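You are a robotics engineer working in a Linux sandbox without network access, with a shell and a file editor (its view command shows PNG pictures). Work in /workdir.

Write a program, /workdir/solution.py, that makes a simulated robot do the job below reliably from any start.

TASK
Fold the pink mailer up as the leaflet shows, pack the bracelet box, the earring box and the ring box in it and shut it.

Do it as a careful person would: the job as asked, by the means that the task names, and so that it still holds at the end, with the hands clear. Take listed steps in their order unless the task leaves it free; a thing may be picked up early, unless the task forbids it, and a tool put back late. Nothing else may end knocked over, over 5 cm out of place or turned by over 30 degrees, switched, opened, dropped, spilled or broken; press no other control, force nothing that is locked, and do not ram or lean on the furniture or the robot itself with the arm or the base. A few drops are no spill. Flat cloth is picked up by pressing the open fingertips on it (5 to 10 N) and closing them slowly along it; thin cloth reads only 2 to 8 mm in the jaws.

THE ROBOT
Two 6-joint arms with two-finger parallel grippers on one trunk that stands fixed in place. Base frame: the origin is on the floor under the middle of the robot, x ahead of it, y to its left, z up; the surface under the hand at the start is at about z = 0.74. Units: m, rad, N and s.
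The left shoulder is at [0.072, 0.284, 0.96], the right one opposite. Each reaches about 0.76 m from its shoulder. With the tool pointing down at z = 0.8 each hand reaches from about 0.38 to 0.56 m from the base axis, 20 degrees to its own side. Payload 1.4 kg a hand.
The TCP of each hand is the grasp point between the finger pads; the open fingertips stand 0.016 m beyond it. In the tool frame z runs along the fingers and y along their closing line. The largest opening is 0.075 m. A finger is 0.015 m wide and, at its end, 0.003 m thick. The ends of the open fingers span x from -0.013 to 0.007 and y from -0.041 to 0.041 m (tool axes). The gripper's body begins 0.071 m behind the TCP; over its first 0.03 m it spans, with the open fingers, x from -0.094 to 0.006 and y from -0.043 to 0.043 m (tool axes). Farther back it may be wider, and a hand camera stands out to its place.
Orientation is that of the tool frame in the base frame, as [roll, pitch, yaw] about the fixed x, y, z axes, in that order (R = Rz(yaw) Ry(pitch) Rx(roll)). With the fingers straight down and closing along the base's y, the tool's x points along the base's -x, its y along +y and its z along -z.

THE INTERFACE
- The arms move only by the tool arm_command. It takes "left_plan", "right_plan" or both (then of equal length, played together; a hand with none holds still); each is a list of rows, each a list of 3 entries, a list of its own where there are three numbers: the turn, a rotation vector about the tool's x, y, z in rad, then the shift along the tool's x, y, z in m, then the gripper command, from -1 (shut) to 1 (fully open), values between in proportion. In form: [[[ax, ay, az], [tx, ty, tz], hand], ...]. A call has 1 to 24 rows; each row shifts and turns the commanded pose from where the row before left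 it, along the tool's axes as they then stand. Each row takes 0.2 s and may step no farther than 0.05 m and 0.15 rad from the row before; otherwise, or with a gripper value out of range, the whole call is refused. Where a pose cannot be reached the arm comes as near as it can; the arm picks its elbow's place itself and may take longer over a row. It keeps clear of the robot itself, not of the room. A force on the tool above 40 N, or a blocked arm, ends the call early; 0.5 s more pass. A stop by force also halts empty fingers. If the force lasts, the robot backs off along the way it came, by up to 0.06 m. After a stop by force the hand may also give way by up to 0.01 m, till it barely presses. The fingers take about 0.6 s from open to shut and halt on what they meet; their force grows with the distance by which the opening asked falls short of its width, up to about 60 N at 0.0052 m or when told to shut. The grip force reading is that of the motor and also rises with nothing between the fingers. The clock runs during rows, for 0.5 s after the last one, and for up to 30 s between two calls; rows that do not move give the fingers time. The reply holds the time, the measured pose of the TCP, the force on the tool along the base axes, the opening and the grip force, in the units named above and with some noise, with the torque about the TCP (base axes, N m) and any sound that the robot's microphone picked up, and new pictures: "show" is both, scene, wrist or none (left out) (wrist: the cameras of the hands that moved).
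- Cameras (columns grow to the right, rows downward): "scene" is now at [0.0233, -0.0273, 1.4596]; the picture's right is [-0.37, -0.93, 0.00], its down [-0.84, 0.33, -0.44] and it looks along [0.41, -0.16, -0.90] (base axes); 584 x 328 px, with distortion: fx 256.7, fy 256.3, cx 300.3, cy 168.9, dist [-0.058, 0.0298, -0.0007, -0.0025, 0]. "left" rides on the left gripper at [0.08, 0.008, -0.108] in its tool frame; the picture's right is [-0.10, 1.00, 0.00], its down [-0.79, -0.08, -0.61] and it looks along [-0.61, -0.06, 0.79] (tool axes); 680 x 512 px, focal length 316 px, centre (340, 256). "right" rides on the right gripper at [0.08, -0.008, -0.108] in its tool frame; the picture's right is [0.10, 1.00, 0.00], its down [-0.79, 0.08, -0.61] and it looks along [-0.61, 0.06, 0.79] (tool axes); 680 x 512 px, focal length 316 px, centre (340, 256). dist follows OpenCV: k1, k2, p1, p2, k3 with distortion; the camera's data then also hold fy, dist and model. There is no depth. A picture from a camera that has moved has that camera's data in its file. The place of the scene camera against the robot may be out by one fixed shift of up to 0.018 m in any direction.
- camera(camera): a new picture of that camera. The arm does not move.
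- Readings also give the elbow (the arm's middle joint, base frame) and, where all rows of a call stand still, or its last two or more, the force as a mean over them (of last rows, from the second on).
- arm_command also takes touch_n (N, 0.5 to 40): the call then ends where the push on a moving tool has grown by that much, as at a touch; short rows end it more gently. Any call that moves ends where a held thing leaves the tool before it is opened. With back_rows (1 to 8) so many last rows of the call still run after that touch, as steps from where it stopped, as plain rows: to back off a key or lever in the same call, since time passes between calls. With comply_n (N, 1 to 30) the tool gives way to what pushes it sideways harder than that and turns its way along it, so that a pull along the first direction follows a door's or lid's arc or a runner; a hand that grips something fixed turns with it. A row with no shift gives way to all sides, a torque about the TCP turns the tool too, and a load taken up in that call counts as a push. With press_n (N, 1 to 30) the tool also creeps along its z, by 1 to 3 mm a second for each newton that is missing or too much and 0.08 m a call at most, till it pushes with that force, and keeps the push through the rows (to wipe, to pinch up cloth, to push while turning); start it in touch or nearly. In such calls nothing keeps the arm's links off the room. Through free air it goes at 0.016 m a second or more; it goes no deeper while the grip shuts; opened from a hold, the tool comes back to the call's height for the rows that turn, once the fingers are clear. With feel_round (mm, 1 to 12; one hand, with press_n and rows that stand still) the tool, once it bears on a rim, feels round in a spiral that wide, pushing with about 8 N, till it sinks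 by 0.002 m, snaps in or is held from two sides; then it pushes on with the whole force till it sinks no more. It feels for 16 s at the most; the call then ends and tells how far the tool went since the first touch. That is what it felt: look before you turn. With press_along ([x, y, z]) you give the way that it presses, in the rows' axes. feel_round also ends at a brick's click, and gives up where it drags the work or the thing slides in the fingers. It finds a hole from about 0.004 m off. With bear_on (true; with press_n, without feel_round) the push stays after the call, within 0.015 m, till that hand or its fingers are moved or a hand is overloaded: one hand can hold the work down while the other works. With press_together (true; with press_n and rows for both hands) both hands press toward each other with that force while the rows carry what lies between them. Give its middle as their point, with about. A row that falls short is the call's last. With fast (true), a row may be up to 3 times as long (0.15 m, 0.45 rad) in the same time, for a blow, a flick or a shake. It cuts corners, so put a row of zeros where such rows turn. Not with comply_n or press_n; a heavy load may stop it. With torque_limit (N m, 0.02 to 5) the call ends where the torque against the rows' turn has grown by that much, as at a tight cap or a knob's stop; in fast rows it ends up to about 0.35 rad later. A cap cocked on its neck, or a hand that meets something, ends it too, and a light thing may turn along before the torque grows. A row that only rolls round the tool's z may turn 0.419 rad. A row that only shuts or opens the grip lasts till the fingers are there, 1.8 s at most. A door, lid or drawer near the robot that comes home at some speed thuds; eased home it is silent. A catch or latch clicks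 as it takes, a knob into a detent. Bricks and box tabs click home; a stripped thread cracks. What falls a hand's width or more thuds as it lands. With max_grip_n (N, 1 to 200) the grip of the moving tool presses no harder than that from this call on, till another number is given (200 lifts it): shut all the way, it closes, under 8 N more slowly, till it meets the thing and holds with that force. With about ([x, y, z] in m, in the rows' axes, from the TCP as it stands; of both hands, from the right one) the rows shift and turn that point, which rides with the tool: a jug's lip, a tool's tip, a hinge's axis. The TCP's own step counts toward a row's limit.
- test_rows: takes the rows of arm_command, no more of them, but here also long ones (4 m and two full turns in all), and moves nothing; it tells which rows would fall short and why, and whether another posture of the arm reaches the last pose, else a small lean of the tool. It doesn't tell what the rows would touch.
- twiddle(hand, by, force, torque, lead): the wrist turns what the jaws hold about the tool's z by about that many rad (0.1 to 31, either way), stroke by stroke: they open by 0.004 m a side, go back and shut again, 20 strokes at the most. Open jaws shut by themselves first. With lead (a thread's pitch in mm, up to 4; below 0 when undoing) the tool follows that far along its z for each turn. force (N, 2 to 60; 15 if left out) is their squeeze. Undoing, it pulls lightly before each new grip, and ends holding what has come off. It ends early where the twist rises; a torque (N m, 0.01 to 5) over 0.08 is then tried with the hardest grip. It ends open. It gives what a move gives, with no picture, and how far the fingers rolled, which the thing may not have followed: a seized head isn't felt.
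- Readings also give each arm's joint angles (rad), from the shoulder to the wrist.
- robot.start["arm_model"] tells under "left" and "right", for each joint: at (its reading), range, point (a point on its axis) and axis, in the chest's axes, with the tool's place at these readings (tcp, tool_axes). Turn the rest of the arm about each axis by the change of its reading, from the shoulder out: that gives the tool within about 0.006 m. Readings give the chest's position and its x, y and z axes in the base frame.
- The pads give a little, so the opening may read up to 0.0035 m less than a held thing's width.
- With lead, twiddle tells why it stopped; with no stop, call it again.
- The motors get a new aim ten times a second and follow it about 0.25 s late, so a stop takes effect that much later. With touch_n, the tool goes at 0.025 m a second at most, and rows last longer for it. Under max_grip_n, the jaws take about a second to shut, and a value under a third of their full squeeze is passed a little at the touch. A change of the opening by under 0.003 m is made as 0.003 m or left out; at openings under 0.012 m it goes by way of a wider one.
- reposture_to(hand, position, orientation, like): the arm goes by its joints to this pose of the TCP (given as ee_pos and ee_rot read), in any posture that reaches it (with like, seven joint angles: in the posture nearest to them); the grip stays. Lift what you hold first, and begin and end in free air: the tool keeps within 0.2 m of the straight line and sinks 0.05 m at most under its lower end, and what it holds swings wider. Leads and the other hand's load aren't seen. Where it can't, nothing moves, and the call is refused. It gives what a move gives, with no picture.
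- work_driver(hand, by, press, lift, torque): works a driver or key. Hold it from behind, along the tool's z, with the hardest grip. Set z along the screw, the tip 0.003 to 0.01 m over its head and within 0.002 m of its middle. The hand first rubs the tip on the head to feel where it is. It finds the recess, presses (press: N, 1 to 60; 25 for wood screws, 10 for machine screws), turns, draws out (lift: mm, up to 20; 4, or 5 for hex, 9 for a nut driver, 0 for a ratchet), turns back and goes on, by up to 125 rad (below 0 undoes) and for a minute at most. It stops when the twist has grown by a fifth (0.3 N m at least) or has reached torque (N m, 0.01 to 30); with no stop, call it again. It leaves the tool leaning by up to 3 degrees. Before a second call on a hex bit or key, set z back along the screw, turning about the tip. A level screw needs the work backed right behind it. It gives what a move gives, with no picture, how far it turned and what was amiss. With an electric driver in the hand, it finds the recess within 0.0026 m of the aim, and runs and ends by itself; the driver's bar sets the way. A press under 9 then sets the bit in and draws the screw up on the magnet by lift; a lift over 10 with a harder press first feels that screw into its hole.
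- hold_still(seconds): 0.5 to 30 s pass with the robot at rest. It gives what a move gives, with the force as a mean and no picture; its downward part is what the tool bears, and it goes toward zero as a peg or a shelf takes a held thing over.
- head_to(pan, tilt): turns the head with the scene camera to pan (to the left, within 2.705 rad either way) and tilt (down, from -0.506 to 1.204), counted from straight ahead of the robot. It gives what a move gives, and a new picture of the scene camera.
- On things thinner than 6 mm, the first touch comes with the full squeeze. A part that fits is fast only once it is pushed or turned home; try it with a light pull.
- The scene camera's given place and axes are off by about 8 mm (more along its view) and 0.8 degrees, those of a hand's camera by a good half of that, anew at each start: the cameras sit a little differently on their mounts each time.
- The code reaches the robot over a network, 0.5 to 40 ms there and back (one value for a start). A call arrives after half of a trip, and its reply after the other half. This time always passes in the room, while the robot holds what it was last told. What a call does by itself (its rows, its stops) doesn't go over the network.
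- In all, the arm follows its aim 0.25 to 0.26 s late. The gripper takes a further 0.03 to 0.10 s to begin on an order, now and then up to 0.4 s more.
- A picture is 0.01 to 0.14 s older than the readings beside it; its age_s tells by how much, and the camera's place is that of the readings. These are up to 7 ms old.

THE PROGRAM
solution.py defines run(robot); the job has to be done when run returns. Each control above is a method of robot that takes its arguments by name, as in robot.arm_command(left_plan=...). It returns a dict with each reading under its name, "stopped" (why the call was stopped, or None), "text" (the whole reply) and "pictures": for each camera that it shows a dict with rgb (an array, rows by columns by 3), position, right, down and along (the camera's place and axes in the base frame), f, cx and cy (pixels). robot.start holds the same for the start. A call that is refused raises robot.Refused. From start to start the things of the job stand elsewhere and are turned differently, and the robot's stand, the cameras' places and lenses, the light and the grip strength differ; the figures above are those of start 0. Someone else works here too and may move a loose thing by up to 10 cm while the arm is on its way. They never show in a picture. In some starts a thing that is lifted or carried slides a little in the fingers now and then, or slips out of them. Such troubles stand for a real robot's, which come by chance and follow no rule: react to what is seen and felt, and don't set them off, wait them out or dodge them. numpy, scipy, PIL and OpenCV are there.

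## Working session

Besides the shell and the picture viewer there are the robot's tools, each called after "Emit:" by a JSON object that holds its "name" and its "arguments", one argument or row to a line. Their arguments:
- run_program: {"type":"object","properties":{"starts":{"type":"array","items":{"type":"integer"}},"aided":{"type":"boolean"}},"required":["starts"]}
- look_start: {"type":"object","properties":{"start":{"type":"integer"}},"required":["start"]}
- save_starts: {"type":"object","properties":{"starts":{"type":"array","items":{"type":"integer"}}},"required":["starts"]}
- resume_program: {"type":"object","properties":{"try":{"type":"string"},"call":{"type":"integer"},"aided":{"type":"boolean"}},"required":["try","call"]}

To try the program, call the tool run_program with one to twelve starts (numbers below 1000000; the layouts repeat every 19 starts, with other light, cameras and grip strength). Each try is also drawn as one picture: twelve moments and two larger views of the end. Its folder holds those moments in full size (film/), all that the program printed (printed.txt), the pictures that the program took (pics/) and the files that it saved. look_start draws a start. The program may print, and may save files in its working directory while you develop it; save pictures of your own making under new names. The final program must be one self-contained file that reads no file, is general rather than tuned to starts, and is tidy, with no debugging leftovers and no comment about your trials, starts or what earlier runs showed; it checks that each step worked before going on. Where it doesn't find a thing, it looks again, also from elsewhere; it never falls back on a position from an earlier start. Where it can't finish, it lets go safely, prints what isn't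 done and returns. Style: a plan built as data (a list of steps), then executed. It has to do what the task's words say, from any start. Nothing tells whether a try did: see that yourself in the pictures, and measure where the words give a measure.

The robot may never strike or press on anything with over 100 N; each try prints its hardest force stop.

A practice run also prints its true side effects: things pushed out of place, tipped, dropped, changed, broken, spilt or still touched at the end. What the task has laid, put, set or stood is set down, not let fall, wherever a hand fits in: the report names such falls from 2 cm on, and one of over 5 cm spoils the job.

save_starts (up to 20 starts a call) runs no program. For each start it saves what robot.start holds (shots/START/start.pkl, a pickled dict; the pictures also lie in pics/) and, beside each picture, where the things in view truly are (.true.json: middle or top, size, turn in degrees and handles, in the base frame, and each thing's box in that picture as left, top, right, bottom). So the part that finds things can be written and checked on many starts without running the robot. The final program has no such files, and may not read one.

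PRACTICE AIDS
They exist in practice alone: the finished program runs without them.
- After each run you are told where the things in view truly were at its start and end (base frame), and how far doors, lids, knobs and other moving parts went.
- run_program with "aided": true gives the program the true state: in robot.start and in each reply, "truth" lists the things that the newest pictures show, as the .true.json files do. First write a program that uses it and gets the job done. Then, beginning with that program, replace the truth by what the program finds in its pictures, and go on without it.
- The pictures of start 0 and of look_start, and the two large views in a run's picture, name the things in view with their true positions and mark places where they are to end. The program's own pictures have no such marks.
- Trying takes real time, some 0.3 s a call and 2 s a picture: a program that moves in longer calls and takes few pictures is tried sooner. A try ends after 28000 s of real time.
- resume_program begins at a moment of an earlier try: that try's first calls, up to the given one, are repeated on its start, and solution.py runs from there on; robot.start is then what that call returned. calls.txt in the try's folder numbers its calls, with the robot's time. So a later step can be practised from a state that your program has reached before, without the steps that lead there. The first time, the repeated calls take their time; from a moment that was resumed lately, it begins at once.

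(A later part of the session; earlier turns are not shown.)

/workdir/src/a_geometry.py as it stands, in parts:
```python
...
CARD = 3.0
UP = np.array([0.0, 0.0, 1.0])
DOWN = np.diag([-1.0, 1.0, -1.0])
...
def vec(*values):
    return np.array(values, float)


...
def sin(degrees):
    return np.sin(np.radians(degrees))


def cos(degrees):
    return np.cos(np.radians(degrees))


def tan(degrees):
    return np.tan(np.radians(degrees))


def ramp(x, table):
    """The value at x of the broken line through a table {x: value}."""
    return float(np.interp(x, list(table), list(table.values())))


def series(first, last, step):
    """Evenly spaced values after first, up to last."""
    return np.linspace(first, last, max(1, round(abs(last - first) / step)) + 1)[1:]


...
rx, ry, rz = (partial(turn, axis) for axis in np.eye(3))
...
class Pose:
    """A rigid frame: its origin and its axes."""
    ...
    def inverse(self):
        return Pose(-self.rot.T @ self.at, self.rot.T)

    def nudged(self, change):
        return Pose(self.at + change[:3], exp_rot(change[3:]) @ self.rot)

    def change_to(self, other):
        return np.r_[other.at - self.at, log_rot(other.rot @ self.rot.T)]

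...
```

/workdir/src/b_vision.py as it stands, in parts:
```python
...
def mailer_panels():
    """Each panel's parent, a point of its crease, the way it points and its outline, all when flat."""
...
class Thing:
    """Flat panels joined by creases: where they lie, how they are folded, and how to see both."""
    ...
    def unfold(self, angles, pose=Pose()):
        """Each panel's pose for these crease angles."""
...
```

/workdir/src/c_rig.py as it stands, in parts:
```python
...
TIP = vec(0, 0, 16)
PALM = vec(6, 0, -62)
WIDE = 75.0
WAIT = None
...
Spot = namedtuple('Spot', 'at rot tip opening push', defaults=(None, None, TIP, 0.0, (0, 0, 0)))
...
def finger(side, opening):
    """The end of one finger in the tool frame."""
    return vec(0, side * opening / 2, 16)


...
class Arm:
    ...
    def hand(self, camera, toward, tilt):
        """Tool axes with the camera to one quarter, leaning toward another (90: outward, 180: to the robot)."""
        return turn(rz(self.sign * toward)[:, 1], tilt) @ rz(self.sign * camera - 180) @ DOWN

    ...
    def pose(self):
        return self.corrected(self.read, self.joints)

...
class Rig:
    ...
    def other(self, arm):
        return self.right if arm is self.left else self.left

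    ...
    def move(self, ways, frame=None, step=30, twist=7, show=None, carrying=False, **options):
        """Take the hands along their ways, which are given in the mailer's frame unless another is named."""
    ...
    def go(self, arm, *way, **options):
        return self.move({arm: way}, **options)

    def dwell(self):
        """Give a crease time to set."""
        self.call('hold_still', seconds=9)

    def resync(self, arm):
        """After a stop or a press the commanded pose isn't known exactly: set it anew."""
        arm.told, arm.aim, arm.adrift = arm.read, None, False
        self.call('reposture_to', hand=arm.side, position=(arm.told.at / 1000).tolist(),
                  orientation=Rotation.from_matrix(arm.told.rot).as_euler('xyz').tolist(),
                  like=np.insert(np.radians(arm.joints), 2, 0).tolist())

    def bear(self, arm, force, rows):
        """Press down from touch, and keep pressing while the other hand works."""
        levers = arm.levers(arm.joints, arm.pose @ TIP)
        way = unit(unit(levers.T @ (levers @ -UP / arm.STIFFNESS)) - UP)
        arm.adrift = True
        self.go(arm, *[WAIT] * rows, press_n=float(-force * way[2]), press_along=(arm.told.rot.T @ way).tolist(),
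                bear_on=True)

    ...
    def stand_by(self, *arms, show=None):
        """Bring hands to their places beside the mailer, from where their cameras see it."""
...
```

```bash
cd /workdir/src; cat > d_folds.py <<'EOF'
# ---------------------------------------------------------------- touching the card

BLANK = Thing('mailer', mailer_panels(), CARD / 2, CARD)


def panel(name, angles):
    """A panel's pose in the mailer's frame."""
    return BLANK.unfold(angles)[name]


def moment(angle, length, rest=0):
    """What it takes, in N mm, to bend a crease of some length from its rest to an angle."""
    peak = max(angle, rest / 0.58 + 10.5)
    return 0.11 * length * (10.5 + 0.075 * (peak - 10.5)) * np.clip((angle - rest) / (peak - rest), 0, 1)


def against(name, angles, point, rot, force=0.0, opening=0.0, side=0):
    """The shut fingers, or one finger, pushing on the outer face of a panel at a point of the flat blank."""
    frame = panel(name, angles)
    normal = np.abs(rot.T @ frame.rot[:, 2])
    gap = 6 * normal[0] + (1.5 if side else 3) * normal[1]
    return Spot(frame @ (*point, -gap), rot, finger(side, opening + 3), opening, force * frame.rot[:, 2])


def shifted(spot, x=0, y=0, z=0):
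    """A spot somewhat away from another, with no push."""
    return spot._replace(at=vec(x, y, z) + spot.at, push=np.zeros(3))


def overbend(rig, arm, path, first, last, back, by):
    """Card springs back: push a panel well past its place, let the crease set, and ease off."""
    rig.go(arm, *map(path, series(first, last, by)), step=10)
    rig.dwell()
    rig.go(arm, *[shifted(path(angle)) for angle in series(last, back, 15)], step=20)


@contextmanager
def pinned(rig, arm, point, rot, force):
    """Hold the mailer down with the shut fingers while the other hand works."""
    at, back = vec(*point, CARD + 6 * abs(rot[2, 0]) + 3 * abs(rot[2, 1])), -rot[:, 2]
    rig.go(arm, Spot(at + 80 * back, rot), Spot(at + 10 * back + 6 * UP), Spot(at + 4 * UP),
           Spot(at + UP, push=-5 * UP), WAIT)
    rig.bear(arm, force, 9)
    yield
    rig.go(arm, Spot(at + 18 * UP), Spot(at + 15 * UP + 35 * back), Spot(at + 65 * UP + 35 * back))
    rig.resync(arm)


def press(rig, arm, spot, force):
    """Lower a spot till the hand bears on the card with a force; gives the place then aimed at."""
    def load(depth, step):
        rig.go(arm, shifted(spot, z=-depth), WAIT, WAIT, step=step)
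        return arm.force[2]

    free, depth = load(-6, 20), force / 3 - 1
    for _ in range(5):
        missing = force + free - load(depth, 4)
        if -4 < missing < 2.5:
            break
        depth += np.clip(missing / 3, -3, 3)
    return spot.at - depth * UP


def pinch_spot(arm, crease, width, tilt):
    """One open finger just inside a side crease, the other just beyond the edge of its flap."""
    rot, (x, y) = arm.hand(180, 180, tilt), crease
    return Spot(vec(x, arm.sign * (y - 5), CARD + 6 * sin(tilt)), rot, finger(-arm.sign, width + 11), width + 11)


def pinch_up(rig, arm, crease, width, tilt):
    """Tip a flat flap up by its edge, far enough for a finger to get under it."""
    s, spot = arm.sign, pinch_spot(arm, crease, width, tilt)
    back, tip, roll = -spot.rot[:, 2], spot.tip, 0
    tilted = spot._replace(rot=rx(-1.2 * s) @ spot.rot)
    rig.approach(arm, shifted(tilted, *40 * back))
    at = press(rig, arm, tilted, 18)
    rig.go(arm, Spot(at, tip=tip), max_grip_n=8)
    rig.go(arm, WAIT, WAIT, WAIT)
    if arm.width > width - 1:
        at, tip = at + (0, 3 * s, 0), finger(-s, width + 5)
        for roll, sink, twist, grip in ((4, 0, 0.45, 8), (14, 0.7, 4, 8), (44, 2.2, 4, 14)):
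            rig.go(arm, Spot(at - sink * UP, rx(s * roll) @ spot.rot, tip), twist=twist, max_grip_n=grip)
            if arm.width < width - 6:
                break
    rig.go(arm, Spot(at, None, tip, WIDE), WAIT, WAIT, Spot(at + 12 * UP, None, tip, WIDE),
           Spot(at + 35 * back, rx(s * roll / 3) @ spot.rot, tip, WIDE), Spot(at + 60 * back, spot.rot, tip, WIDE),
           max_grip_n=200)


INNER_WALL = (0, 161), 57.8, 0
LID_WING = (184, 81.7), 51.6, 10


def lift_inner_wall(rig, side):
    pinch_up(rig, rig.arm(side), *INNER_WALL)


def lift_wing(rig):
    pinch_up(rig, rig.right, *LID_WING)


# ---------------------------------------------------------------- sliding the mailer

def glide(start, goal):
    """The poses on the way from one place on the table to another."""
    change = start.change_to(goal)
    count = int(np.linalg.norm(change[:3]) / 15 + abs(change[5]) / 4) + 1
    return [start.nudged(change * (index + 1) / count) for index in range(count)]


def tow(rig, arm, grip, goal):
    start = rig.mailer.pose
    rig.go(arm, *[Spot(pose @ grip.at, pose.rot @ grip.rot) for pose in glide(start, goal)], frame=Pose())
    rig.mailer.pose = goal


def flap_grip(arm):
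    side = arm.side
    angles = {f'{side} outer wall': 2, f'{side} wall top': 6, f'{side} inner wall': 32}
    return Spot(panel(f'{side} inner wall', angles) @ (0, arm.sign * 200, CARD / 2), arm.hand(180, 90, 50))


def slide_by_flap(rig, arm, goal):
    """Take the lifted inner wall between the fingers and draw the mailer along."""
    s, grip = arm.sign, flap_grip(arm)
    edge = 161 + 57.8 * cos(rig.mailer.angles[f'{arm.side} inner wall'])

    def scoop(out, up=0):
        return Spot((0, s * (edge + out), 7 + up), grip.rot, finger(s, 30), 30)

    rig.go(arm, scoop(25, 50), scoop(12))
    rig.go(arm, scoop(-7), grip._replace(opening=30), step=8)
    rig.go(arm, grip, WAIT, max_grip_n=40)
    tow(rig, arm, grip, goal)
    rig.go(arm, grip._replace(opening=30), scoop(-5), scoop(14), scoop(25, 60), step=12, max_grip_n=200)


def slide_by_wall(rig, arm, goal):
    """Take a finished side wall between the fingers and draw the mailer along."""
    grip = Spot(vec(-12, arm.sign * 90, 38), arm.hand(180, 180, 28))
    astride = grip._replace(opening=40)
    above = shifted(astride, *-70 * grip.rot[:, 2])
    rig.go(arm, above, astride, grip, WAIT, max_grip_n=25)
    tow(rig, arm, grip, goal)
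    rig.go(arm, astride, above, max_grip_n=200)


# ---------------------------------------------------------------- the front and back walls

def reach_under_lid(rig, arm, y):
    """Slip the shut fingers under the lifted wing and on under the lid."""
    s = arm.sign
    rig.go(arm, Spot((182, s * 160, 70), arm.hand(180, 90, 54)), Spot((182, s * 145, 5)), Spot((182, s * 112, 5)),
           step=20)
    rig.go(arm, Spot((181, s * 110, 22), arm.hand(180, 90, 68)), Spot((180, s * 100, 34), arm.hand(180, 90, 80)),
           Spot((179, s * y, 36)), step=8)


def crease_front_wall(rig):
    """With the front wall held flat, lift the rest of the blank: afterwards the wall stands up a little."""
    arm, holder = rig.right, rig.left
    rot = arm.hand(180, 90, 80)

    def path(angle):
        angles = {'front wall': angle, 'back wall': angle / 8, 'lid': angle / 30}
        tipped = panel('front wall', angles).inverse()
        spot = against('lid', angles, (180, -ramp(angle, {9: 75, 30: 65})), tipped.rot.T @ rot)
        return Spot(tipped @ spot.at, rot)

    with pinned(rig, holder, (-92, 40), holder.hand(90, 90, 35), 15):
        reach_under_lid(rig, arm, 75)
        rig.go(arm, *map(path, series(9, 58, 4)), step=15)
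        rig.go(arm, *map(path, series(58, 9, 6)), step=25)
        rig.go(arm, Spot((180, -100, 22), arm.hand(180, 90, 68)), Spot((182, -150, 20)))


def raise_back_wall(rig):
    arm, holder, rest = rig.right, rig.left, rig.mailer.angles['back wall']

    def path(angle):
        lever = ramp(angle, {20: 125, 60: 75, 130: 64})
        rot = arm.hand(180, ramp(angle, {30: 90, 90: 85, 130: 90}), ramp(angle, {30: 80, 60: 72}))
        return against('back wall', {'back wall': angle}, (56.6 + lever, -62), rot, 0.6 + moment(angle, 180) / lever)

    with pinned(rig, holder, (-12, 15), holder.hand(90, 132, 34), 17):
        if rest < 30:
            reach_under_lid(rig, arm, 62)
        else:
            rig.go(arm, shifted(path(rest - 12), y=-140), shifted(path(rest - 12)))
        overbend(rig, arm, path, max(18, rest - 12), 135, 70, 7)
        rig.go(arm, shifted(path(70), 10, -100))


def raise_front_wall(rig):
    arm, holder, rest = rig.right, rig.left, rig.mailer.angles['front wall']

    def path(angle):
        rot = arm.hand(90, ramp(angle, {20: 160, 90: 135}), ramp(angle, {20: 22, 90: 40}))
        force = moment(angle, 180, rest) / ramp(angle, {60: 60, 85: 48})
        face = against('front wall', {'front wall': angle}, (-104.6, -32), rot, force)
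        edge = vec(-56.6 - 60 * cos(angle), -32, max(6.5, 60 * sin(angle) - 13.5))
        return Spot(face.at + ramp(angle, {20: 1, 80: 0}) * (edge - face.at), rot,
                    push=face.push + (ramp(angle, {20: 1, 40: 2.5, 100: 1.5}), 0, 0))

    with pinned(rig, holder, (12, 22), holder.hand(120, 100, 32), 17):
        rig.go(arm, shifted(path(rest), -12, z=90), shifted(path(rest), -12))
        overbend(rig, arm, path, rest - 8, 148, 68, 8)
        rig.go(arm, shifted(path(68), -15, -30, 60))


# ---------------------------------------------------------------- the ears

def fold_back_ear(rig, side):
    arm, ear = rig.arm(side), f'{side} back ear'
    s, holder, wall, rest = arm.sign, rig.other(arm), rig.mailer.angles['back wall'], rig.mailer.angles[ear]

    def path(angle):
        angles = {'back wall': wall + ramp(angle, {0: 3, 40: 14, 90: 8}) * (90 - wall) / 22, ear: angle}
        rot = arm.hand(ramp(angle, {0: 255, 60: 240}), ramp(angle, {0: 105, 100: 120, 160: 130}), 40)
        point = 56.6 + ramp(angle, {0: 24, 60: 18, 160: 12}), s * 131
        return against(ear, angles, point, rot, moment(angle, 55, rest) / 41)

    with pinned(rig, holder, (0, -s * 45), holder.hand(100, 95, 27), 12):
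        start = path(rest - 25)
        rig.go(arm, shifted(start, 0, s * 50, 50), shifted(start, 0, s * 25, 2), shifted(start, z=2))
        overbend(rig, arm, path, rest - 25, 142 + 5 * rig.attempt, 75, 12)
        rig.go(arm, shifted(path(75), 0, s * 50, 70))
        rig.stand_by(arm)


def fold_front_ear(rig, side):
    """Grip the ear from above and turn it with the wrist."""
    arm, ear = rig.arm(side), f'{side} front ear'
    s, holder = arm.sign, rig.other(arm)
    rot = np.c_[(0, -s, 0), (0, 0, -s), (1, 0, 0)]
    wall, first = rig.mailer.angles['front wall'] + 1, max(18, rig.mailer.angles[ear])

    def grip(angle, wall, opening=0, lift=0):
        frame = panel(ear, {'front wall': wall, ear: angle})
        return Spot(frame @ (-86.6 - lift, s * 115.8, CARD / 2), frame.rot @ rot, opening=opening)

    with pinned(rig, holder, (0, -s * 132), holder.hand(100, 95, 20), 10):
        rig.go(arm, grip(first, wall, 44, 70), grip(first, wall, 44))
        rig.go(arm, grip(first, wall), WAIT, WAIT, max_grip_n=30)
        rig.go(arm, grip(max(60, first), 85), grip(100, 85), grip(145 + 5 * rig.attempt, 85), step=10)
        rig.dwell()
        rig.go(arm, grip(110, 86), grip(88, 86), step=10)
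        rig.go(arm, grip(88, 86, 24), WAIT, WAIT, grip(88, 86, 24, 60), max_grip_n=200)


# ---------------------------------------------------------------- the side walls

def rolling_path(rig, arm):
    """One finger on the inner wall as its direction goes round; the other comes to back the outer wall."""
    s, names = arm.sign, [f'{arm.side} {name}' for name in ('outer wall', 'wall top', 'inner wall')]
    first = sum(rig.mailer.angles[name] for name in names)

    def from_rest(name, table):
        rest = rig.mailer.angles[name]
        return {first: rest, **{x: max(value, rest) for x, value in table.items() if x > first + 15}}

    outer = from_rest(names[0], {60: 30, 105: 60, 150: 88, 170: 90, 236: 90})
    top = from_rest(names[1], {60: 7, 105: 12, 150: 20, 170: 24, 236: 24})

    def path(angle):
        angles = ramp(angle, outer), ramp(angle, top)
        lean = ramp(angle, {30: 54, 100: 45, 150: 25, 200: 18, 240: 3})
        spot = partial(against, names[2], dict(zip(names, (*angles, angle - sum(angles)))),
                       (ramp(angle, {100: -6, 200: 20}), s * ramp(angle, {30: 211, 100: 205})),
                       rx(-s * lean) @ ry(-ramp(angle, {30: 0, 150: 25, 215: 48})) @ DOWN,
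                       ramp(angle, {15: 0, 60: 1.5, 170: 2}), side=-s)
        span = (ramp(angle, {170: 112.3, 200: 99.3}) - abs(spot().at[1])) / cos(lean) - 3
        return spot(opening=min(ramp(angle, {70: 0, 140: WIDE}), max(0, span) if angle > 150 else WIDE))

    return path, first


@contextmanager
def back_wall_upright(rig, arm):
    """Press on a back ear, which both holds the mailer and pulls the back wall up square."""
    ear, rest = f'{arm.side} back ear', rig.mailer.angles['back wall']

    def on_ear(wall, lift=0, force=0, pull=0):
        x, _, z = panel(ear, {'back wall': wall, ear: 86}) @ (112, arm.sign * 114.8, CARD / 2)
        return Spot((x, arm.sign * (74 - 0.4 * force), z + 4 + lift), arm.hand(264, 90, 40), push=(-pull, 0, -force))

    rig.go(arm, on_ear(rest, 70), on_ear(rest, 8))
    rig.go(arm, on_ear(rest), on_ear(rest, 0, 10), on_ear(max(80, rest), 0, 10, 1), on_ear(88, 0, 10, 1), WAIT, step=4)
    rig.bear(arm, 10, 3)
    yield
    rig.go(arm, on_ear(86, 0, 2), on_ear(82, 5), on_ear(82, 20), on_ear(82, 80))
    rig.resync(arm)


def astride_wall(arm, height, opening=0, force=0):
    """The fingers on both faces of a side wall and the palm over its top."""
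    return Spot((-38, arm.sign * 89.5, height), ry(-48) @ DOWN, PALM, opening, -force * UP)


def roll_over(rig, arm, path):
    rig.go(arm, *map(path, series(174, 236, 6)), step=5)
    rig.go(arm, astride_wall(arm, 71, None), astride_wall(arm, 71), WAIT, WAIT, WAIT, max_grip_n=30)


def latch(rig, arm):
    """Press the doubled wall down with the palm till its tabs click into the base."""
    astride, clicks = partial(astride_wall, arm), rig.clicks
    for _ in range(3):
        rig.go(arm, astride(71, 15), WAIT, astride(66, 15), WAIT)
        rig.go(arm, astride(66), WAIT, WAIT, WAIT, WAIT, max_grip_n=9)
        for force in (14, 22, 28, 33, 37):
            rig.go(arm, astride(64, 0, force), WAIT)
            if arm.force[2] > 31 or rig.clicks > clicks and force > 25:
                break
        rig.go(arm, astride(69))
        if rig.clicks > clicks:
            break
    rig.go(arm, astride(69, 50), WAIT, WAIT, astride(150, 50), max_grip_n=200)


def roll_side(rig, side):
    """Raise a side's outer wall, roll the inner wall over the ears and latch it."""
    arm = rig.arm(side)
    s, holder, (path, first) = arm.sign, rig.other(arm), rolling_path(rig, arm)
    back_is_square = rig.latched(holder.side)
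    with pinned(rig, holder, (-5, -s * 35), holder.hand(100, 95, 27), 10):
        if first < 45:
            rig.go(arm, Spot((-6, s * 234, 65), path(first).rot), Spot((-6, s * 224, 5)),
                   Spot((-6, s * 210, 5), push=(0, -s, 0)), step=15)
        else:
            rig.go(arm, shifted(path(first), 0, s * 40, 50), shifted(path(first), 0, s * 15, 5), step=15)
        rig.go(arm, *map(path, series(first + 5, 170, 8)), step=10)
        if back_is_square:
            roll_over(rig, arm, path)
            latch(rig, arm)
    if not back_is_square:
        with back_wall_upright(rig, holder):
            roll_over(rig, arm, path)
        latch(rig, arm)


# ---------------------------------------------------------------- the lid

UPRIGHT = -6.0  # the lid's angle while its flaps are worked on


def lid_panel(lid, name='lid', angle=0.0):
    return panel(name, {name: angle, 'back wall': 90, 'lid': lid})


def in_plane(arm, slant, camera=1):
    """Tool axes in a flat panel's plane, slanting from the lid's length to the arm's side; camera 1 is outward."""
    z, x = -vec(cos(slant), arm.sign * sin(slant), 0), camera * vec(-sin(slant), arm.sign * cos(slant), 0)
    return np.c_[x, np.cross(z, x), z]


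def inner_finger(rot):
    """The finger on the inner side of a panel in whose plane the hand lies."""
    return int(np.sign(rot[2, 1]))


def wing_grip(arm, point, slant, lid, angle, opening=0, out=0):
    frame, rot = lid_panel(lid, f'{arm.side} lid wing', angle), in_plane(arm, slant)
    return Spot(frame @ (vec(point[0], arm.sign * point[1], CARD / 2) - out * rot[:, 2]), frame.rot @ rot, TIP, opening)


def flap_push(name, point, lid, angle, rot, opening, side, force):
    """A fingertip pushing on the outer face of a flap of the lid."""
    frame = lid_panel(lid, name, angle)
    gap = 1 + 3 * sin(max(0, angle)) + 3.5 * (angle < 30)
    return Spot(frame @ (*point, -gap), rot, finger(side, opening), opening, force * frame.rot[:, 2])


def wing_push(arm, rot, rest, angle, opening=0, share=0.5, lid=UPRIGHT):
    lever = ramp(angle, {0: 37, 120: 34})
    return flap_push(f'{arm.side} lid wing', (185.5, arm.sign * (81.7 + lever)), lid, angle,
                     lid_panel(UPRIGHT).rot @ rot, opening, inner_finger(rot), share * moment(angle, 100, rest) / lever)


def tuck_push(arm, rest, angle, opening=0, share=0.5):
    lever, rot = ramp(angle, {0: 41, 120: 38}), in_plane(arm, ramp(angle, {0: 45, 100: 32}))
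    return flap_push('tuck flap', (227.4 + lever, arm.sign * ramp(angle, {0: 5, 100: -2})), UPRIGHT, angle,
                     ry(-ramp(angle, {0: 12, 100: 0})) @ lid_panel(UPRIGHT).rot @ rot, opening, inner_finger(rot),
                     share * moment(angle, 154, rest) / lever)


def tuck_pinch(arm, lid, pitch, depth):
    """One fingertip on the lid and one on the folded tuck flap, the hand pitched like a lid at some angle."""
    outer, inner = depth * tan(lid - pitch) + 1.7, depth * tan(pitch + 64 - lid) + 1.7
    rot, crease = lid_panel(pitch).rot, lid_panel(lid) @ (227.4, -2 * arm.sign, CARD / 2)
    return Spot(crease + rot @ (3.2 - depth, 0, (inner - outer) / 2), rot @ in_plane(arm, 32), TIP, outer + inner,
                rot @ (-2, 0, 0))


@contextmanager
def lid_held(rig, arm):
    """Hold the lid upright by its side, across the flat wing."""
    lid, wing = rig.lid_lean(), rig.mailer.angles[f'{arm.side} lid wing']
    grip = partial(wing_grip, arm, (155.5, 63.7), 72)
    rig.go(arm, grip(lid, wing, 50, 110), grip(lid, 0, 50), grip(lid, 0), WAIT, grip(UPRIGHT, 0), max_grip_n=200)
    yield grip(UPRIGHT, 0)
    rig.go(arm, grip(UPRIGHT, 0, 40), WAIT, grip(UPRIGHT - 4, 0, 40, 110))


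@contextmanager
def backstop(rig, arm):
    """Keep the mailer from sliding or tipping backward, with the shut fingers behind its back wall."""
    s = arm.sign
    rig.go(arm, Spot((40, s * 170, 90), arm.hand(180, 90, 60)), Spot((85, s * 130, 35)), Spot((80, s * 55, 35)),
           Spot((66.5, s * 55, 35)), step=20)
    yield
    rig.go(arm, Spot((80, s * 55, 35)), Spot((85, s * 150, 60)))


def crease_right_wing(rig):
    """Fold the wing back onto the lid with one finger, and squeeze the two so that it stays near square."""
    arm, holder, rest = rig.right, rig.left, rig.mailer.angles['right lid wing']
    lid, rot = lid_panel(UPRIGHT), in_plane(arm, 62, -1)
    push, first = partial(wing_push, arm, rot, rest), rest - 14 if rest > 30 else 0

    def clamp(opening, out=0, force=0):
        return Spot(lid @ (185.5, -51.7 - out, -max(0, opening - 16) / 3), lid.rot @ rot,
                    finger(-inner_finger(rot), opening), opening, (0, force, 0))

    with lid_held(rig, holder) as grip:
        start = push(first, ramp(first, {20: 0, 80: 56}))
        rig.go(arm, shifted(start, 32 * cos(first), -90, 20), shifted(start, 32 * cos(first), -5))
        rig.go(arm, *[push(angle, ramp(angle, {20: 0, 80: 56}), 0.8) for angle in series(first - 22, 125, 12)], step=10)
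        rig.go(arm, clamp(38, 3, 4), clamp(26, 0, 4), WAIT, step=4, max_grip_n=200)
        reached = Pose(grip.at - grip.rot @ TIP, grip.rot) @ holder.pose.inverse() @ (arm.pose @ clamp(26).tip)
        depth = 81.7 + reached[1]
        rig.go(arm, clamp(3.4 + depth * tan(25 - 6 * rig.attempt), 0, 3), WAIT)
        rig.dwell()
        rig.go(arm, clamp(34, 0, 2), clamp(44, 30), clamp(44, 85))


def crease_tuck_flap(rig):
    arm, rest = rig.right, max(0, rig.mailer.angles['tuck flap'])
    push = partial(tuck_push, arm, rest)
    with lid_held(rig, rig.left):
        rig.go(arm, Spot((40, -190, 190), arm.hand(180, 90, 40)), shifted(push(rest), 35, -130, 30),
               shifted(push(rest), 35, -20))
        rig.go(arm, *[push(angle, ramp(angle, {20: 0, 80: 58}), 0.9) for angle in series(rest - 24, 108, 12)], WAIT,
               step=10)
        rig.go(arm, shifted(push(80, 58)), shifted(push(50, 58)), shifted(push(50, 58), 0, -20, 35),
               shifted(push(50, 58), 0, -150, 35))


def shut_lid(rig):
    """Crease the left wing; then lower the lid by its tuck flap, guiding wing and flap inside the walls."""
    left, right, angles = rig.left, rig.right, rig.mailer.angles
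    grip, lid, rest = partial(wing_grip, left, (162.5, 105.7), 78), rig.lid_lean(), angles['left lid wing']
    with backstop(rig, right):
        rig.go(left, grip(lid, rest, 50, 80), grip(lid, rest, 50), grip(lid, rest), WAIT, max_grip_n=40)
        if rest < 50:
            rig.go(left, *[grip(UPRIGHT, angle) for angle in series(rest, 110, 12)])
            rig.dwell()
        rig.go(left, grip(UPRIGHT, 90), grip(UPRIGHT, 63))

    rest = angles['tuck flap']
    push = partial(tuck_push, right, rest, opening=62)
    rig.go(right, Spot((60, -190, 170), right.hand(180, 90, 40)), shifted(push(rest - 10), 0, -140, 35),
           shifted(push(rest - 10), 0, -10, 25), push(rest - 10))
    rig.go(right, *map(push, series(rest - 10, 105, 11)), tuck_pinch(right, UPRIGHT, UPRIGHT, 17), step=8)
    rig.go(left, grip(UPRIGHT, 63, 24), grip(UPRIGHT, 63, 24, 60), max_grip_n=200)

    def lower(lid):
        return tuck_pinch(right, lid, ramp(lid, {12: UPRIGHT, 36: 8, 72: 40}), ramp(lid, {UPRIGHT: 17, 36: 22}))

    def close(lid, pitch, force):
        rot = in_plane(right, 32)
        return Spot(lid_panel(lid) @ (203.4, 2, -3), lid_panel(pitch).rot @ rot, finger(-inner_finger(rot), 46), 46,
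                    -force * UP)

    guide, lids = partial(wing_push, left, in_plane(left, 60), 62), series(UPRIGHT, 36, 6)
    rig.go(left, Spot((-10, 175, 140), left.hand(180, 120, 65)), shifted(guide(62), 5, 50), shifted(guide(62), 5, 15))
    rig.go(left, *map(guide, series(53, 98, 9)), step=10)
    rig.move({left: [guide(98, lid=lid) for lid in lids], right: [lower(lid) for lid in lids]}, step=10)
    rig.go(left, shifted(guide(98, lid=36), 0, 20), shifted(guide(98, lid=36), 0, 50, 20))
    with backstop(rig, left):
        rig.go(right, *map(lower, (45, 55, 63, 72)), step=6)
        rig.go(right, close(72, 20, 3), close(80, 10, 3), close(86, 6, 3), close(91, 6, 5), WAIT, step=6)
        rig.go(right, close(92, 6, 12), WAIT, step=6)
        rig.dwell()
    rig.go(right, shifted(close(90, 6, 0), z=5), shifted(close(90, 6, 0), z=70), step=15)


EOF
cd ../dev; python - <<'EOF'
import sys
src=open('../src/a_geometry.py').read()+open('../src/b_vision.py').read()+open('../src/c_rig.py').read()
G={};exec(src,G)
import pickle,numpy as np
st=pickle.load(open('../shots/13/start.pkl','rb'))
for k in('left','right'):
    a=G['Arm'](k,st);R=a.hand(180,180,0);print(k,R[:,1],a.hand(180,90,50)[:,1],a.hand(180,90,50)[:,2])
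print(G['turn'](np.cross((0,1,0),(0,0,1)),10)-G['rx'](10))
EOF
```

```text
left [0. 1. 0.] [-3.96585420e-17  6.42787610e-01 -7.66044443e-01] [-8.50480179e-17 -7.66044443e-01 -6.42787610e-01]
right [-2.4492936e-16  1.0000000e+00  0.0000000e+00] [-2.05270818e-16  6.42787610e-01  7.66044443e-01] [-8.50480179e-17  7.66044443e-01 -6.42787610e-01]
[[0. 0. 0.]
 [0. 0. 0.]
 [0. 0. 0.]]
```

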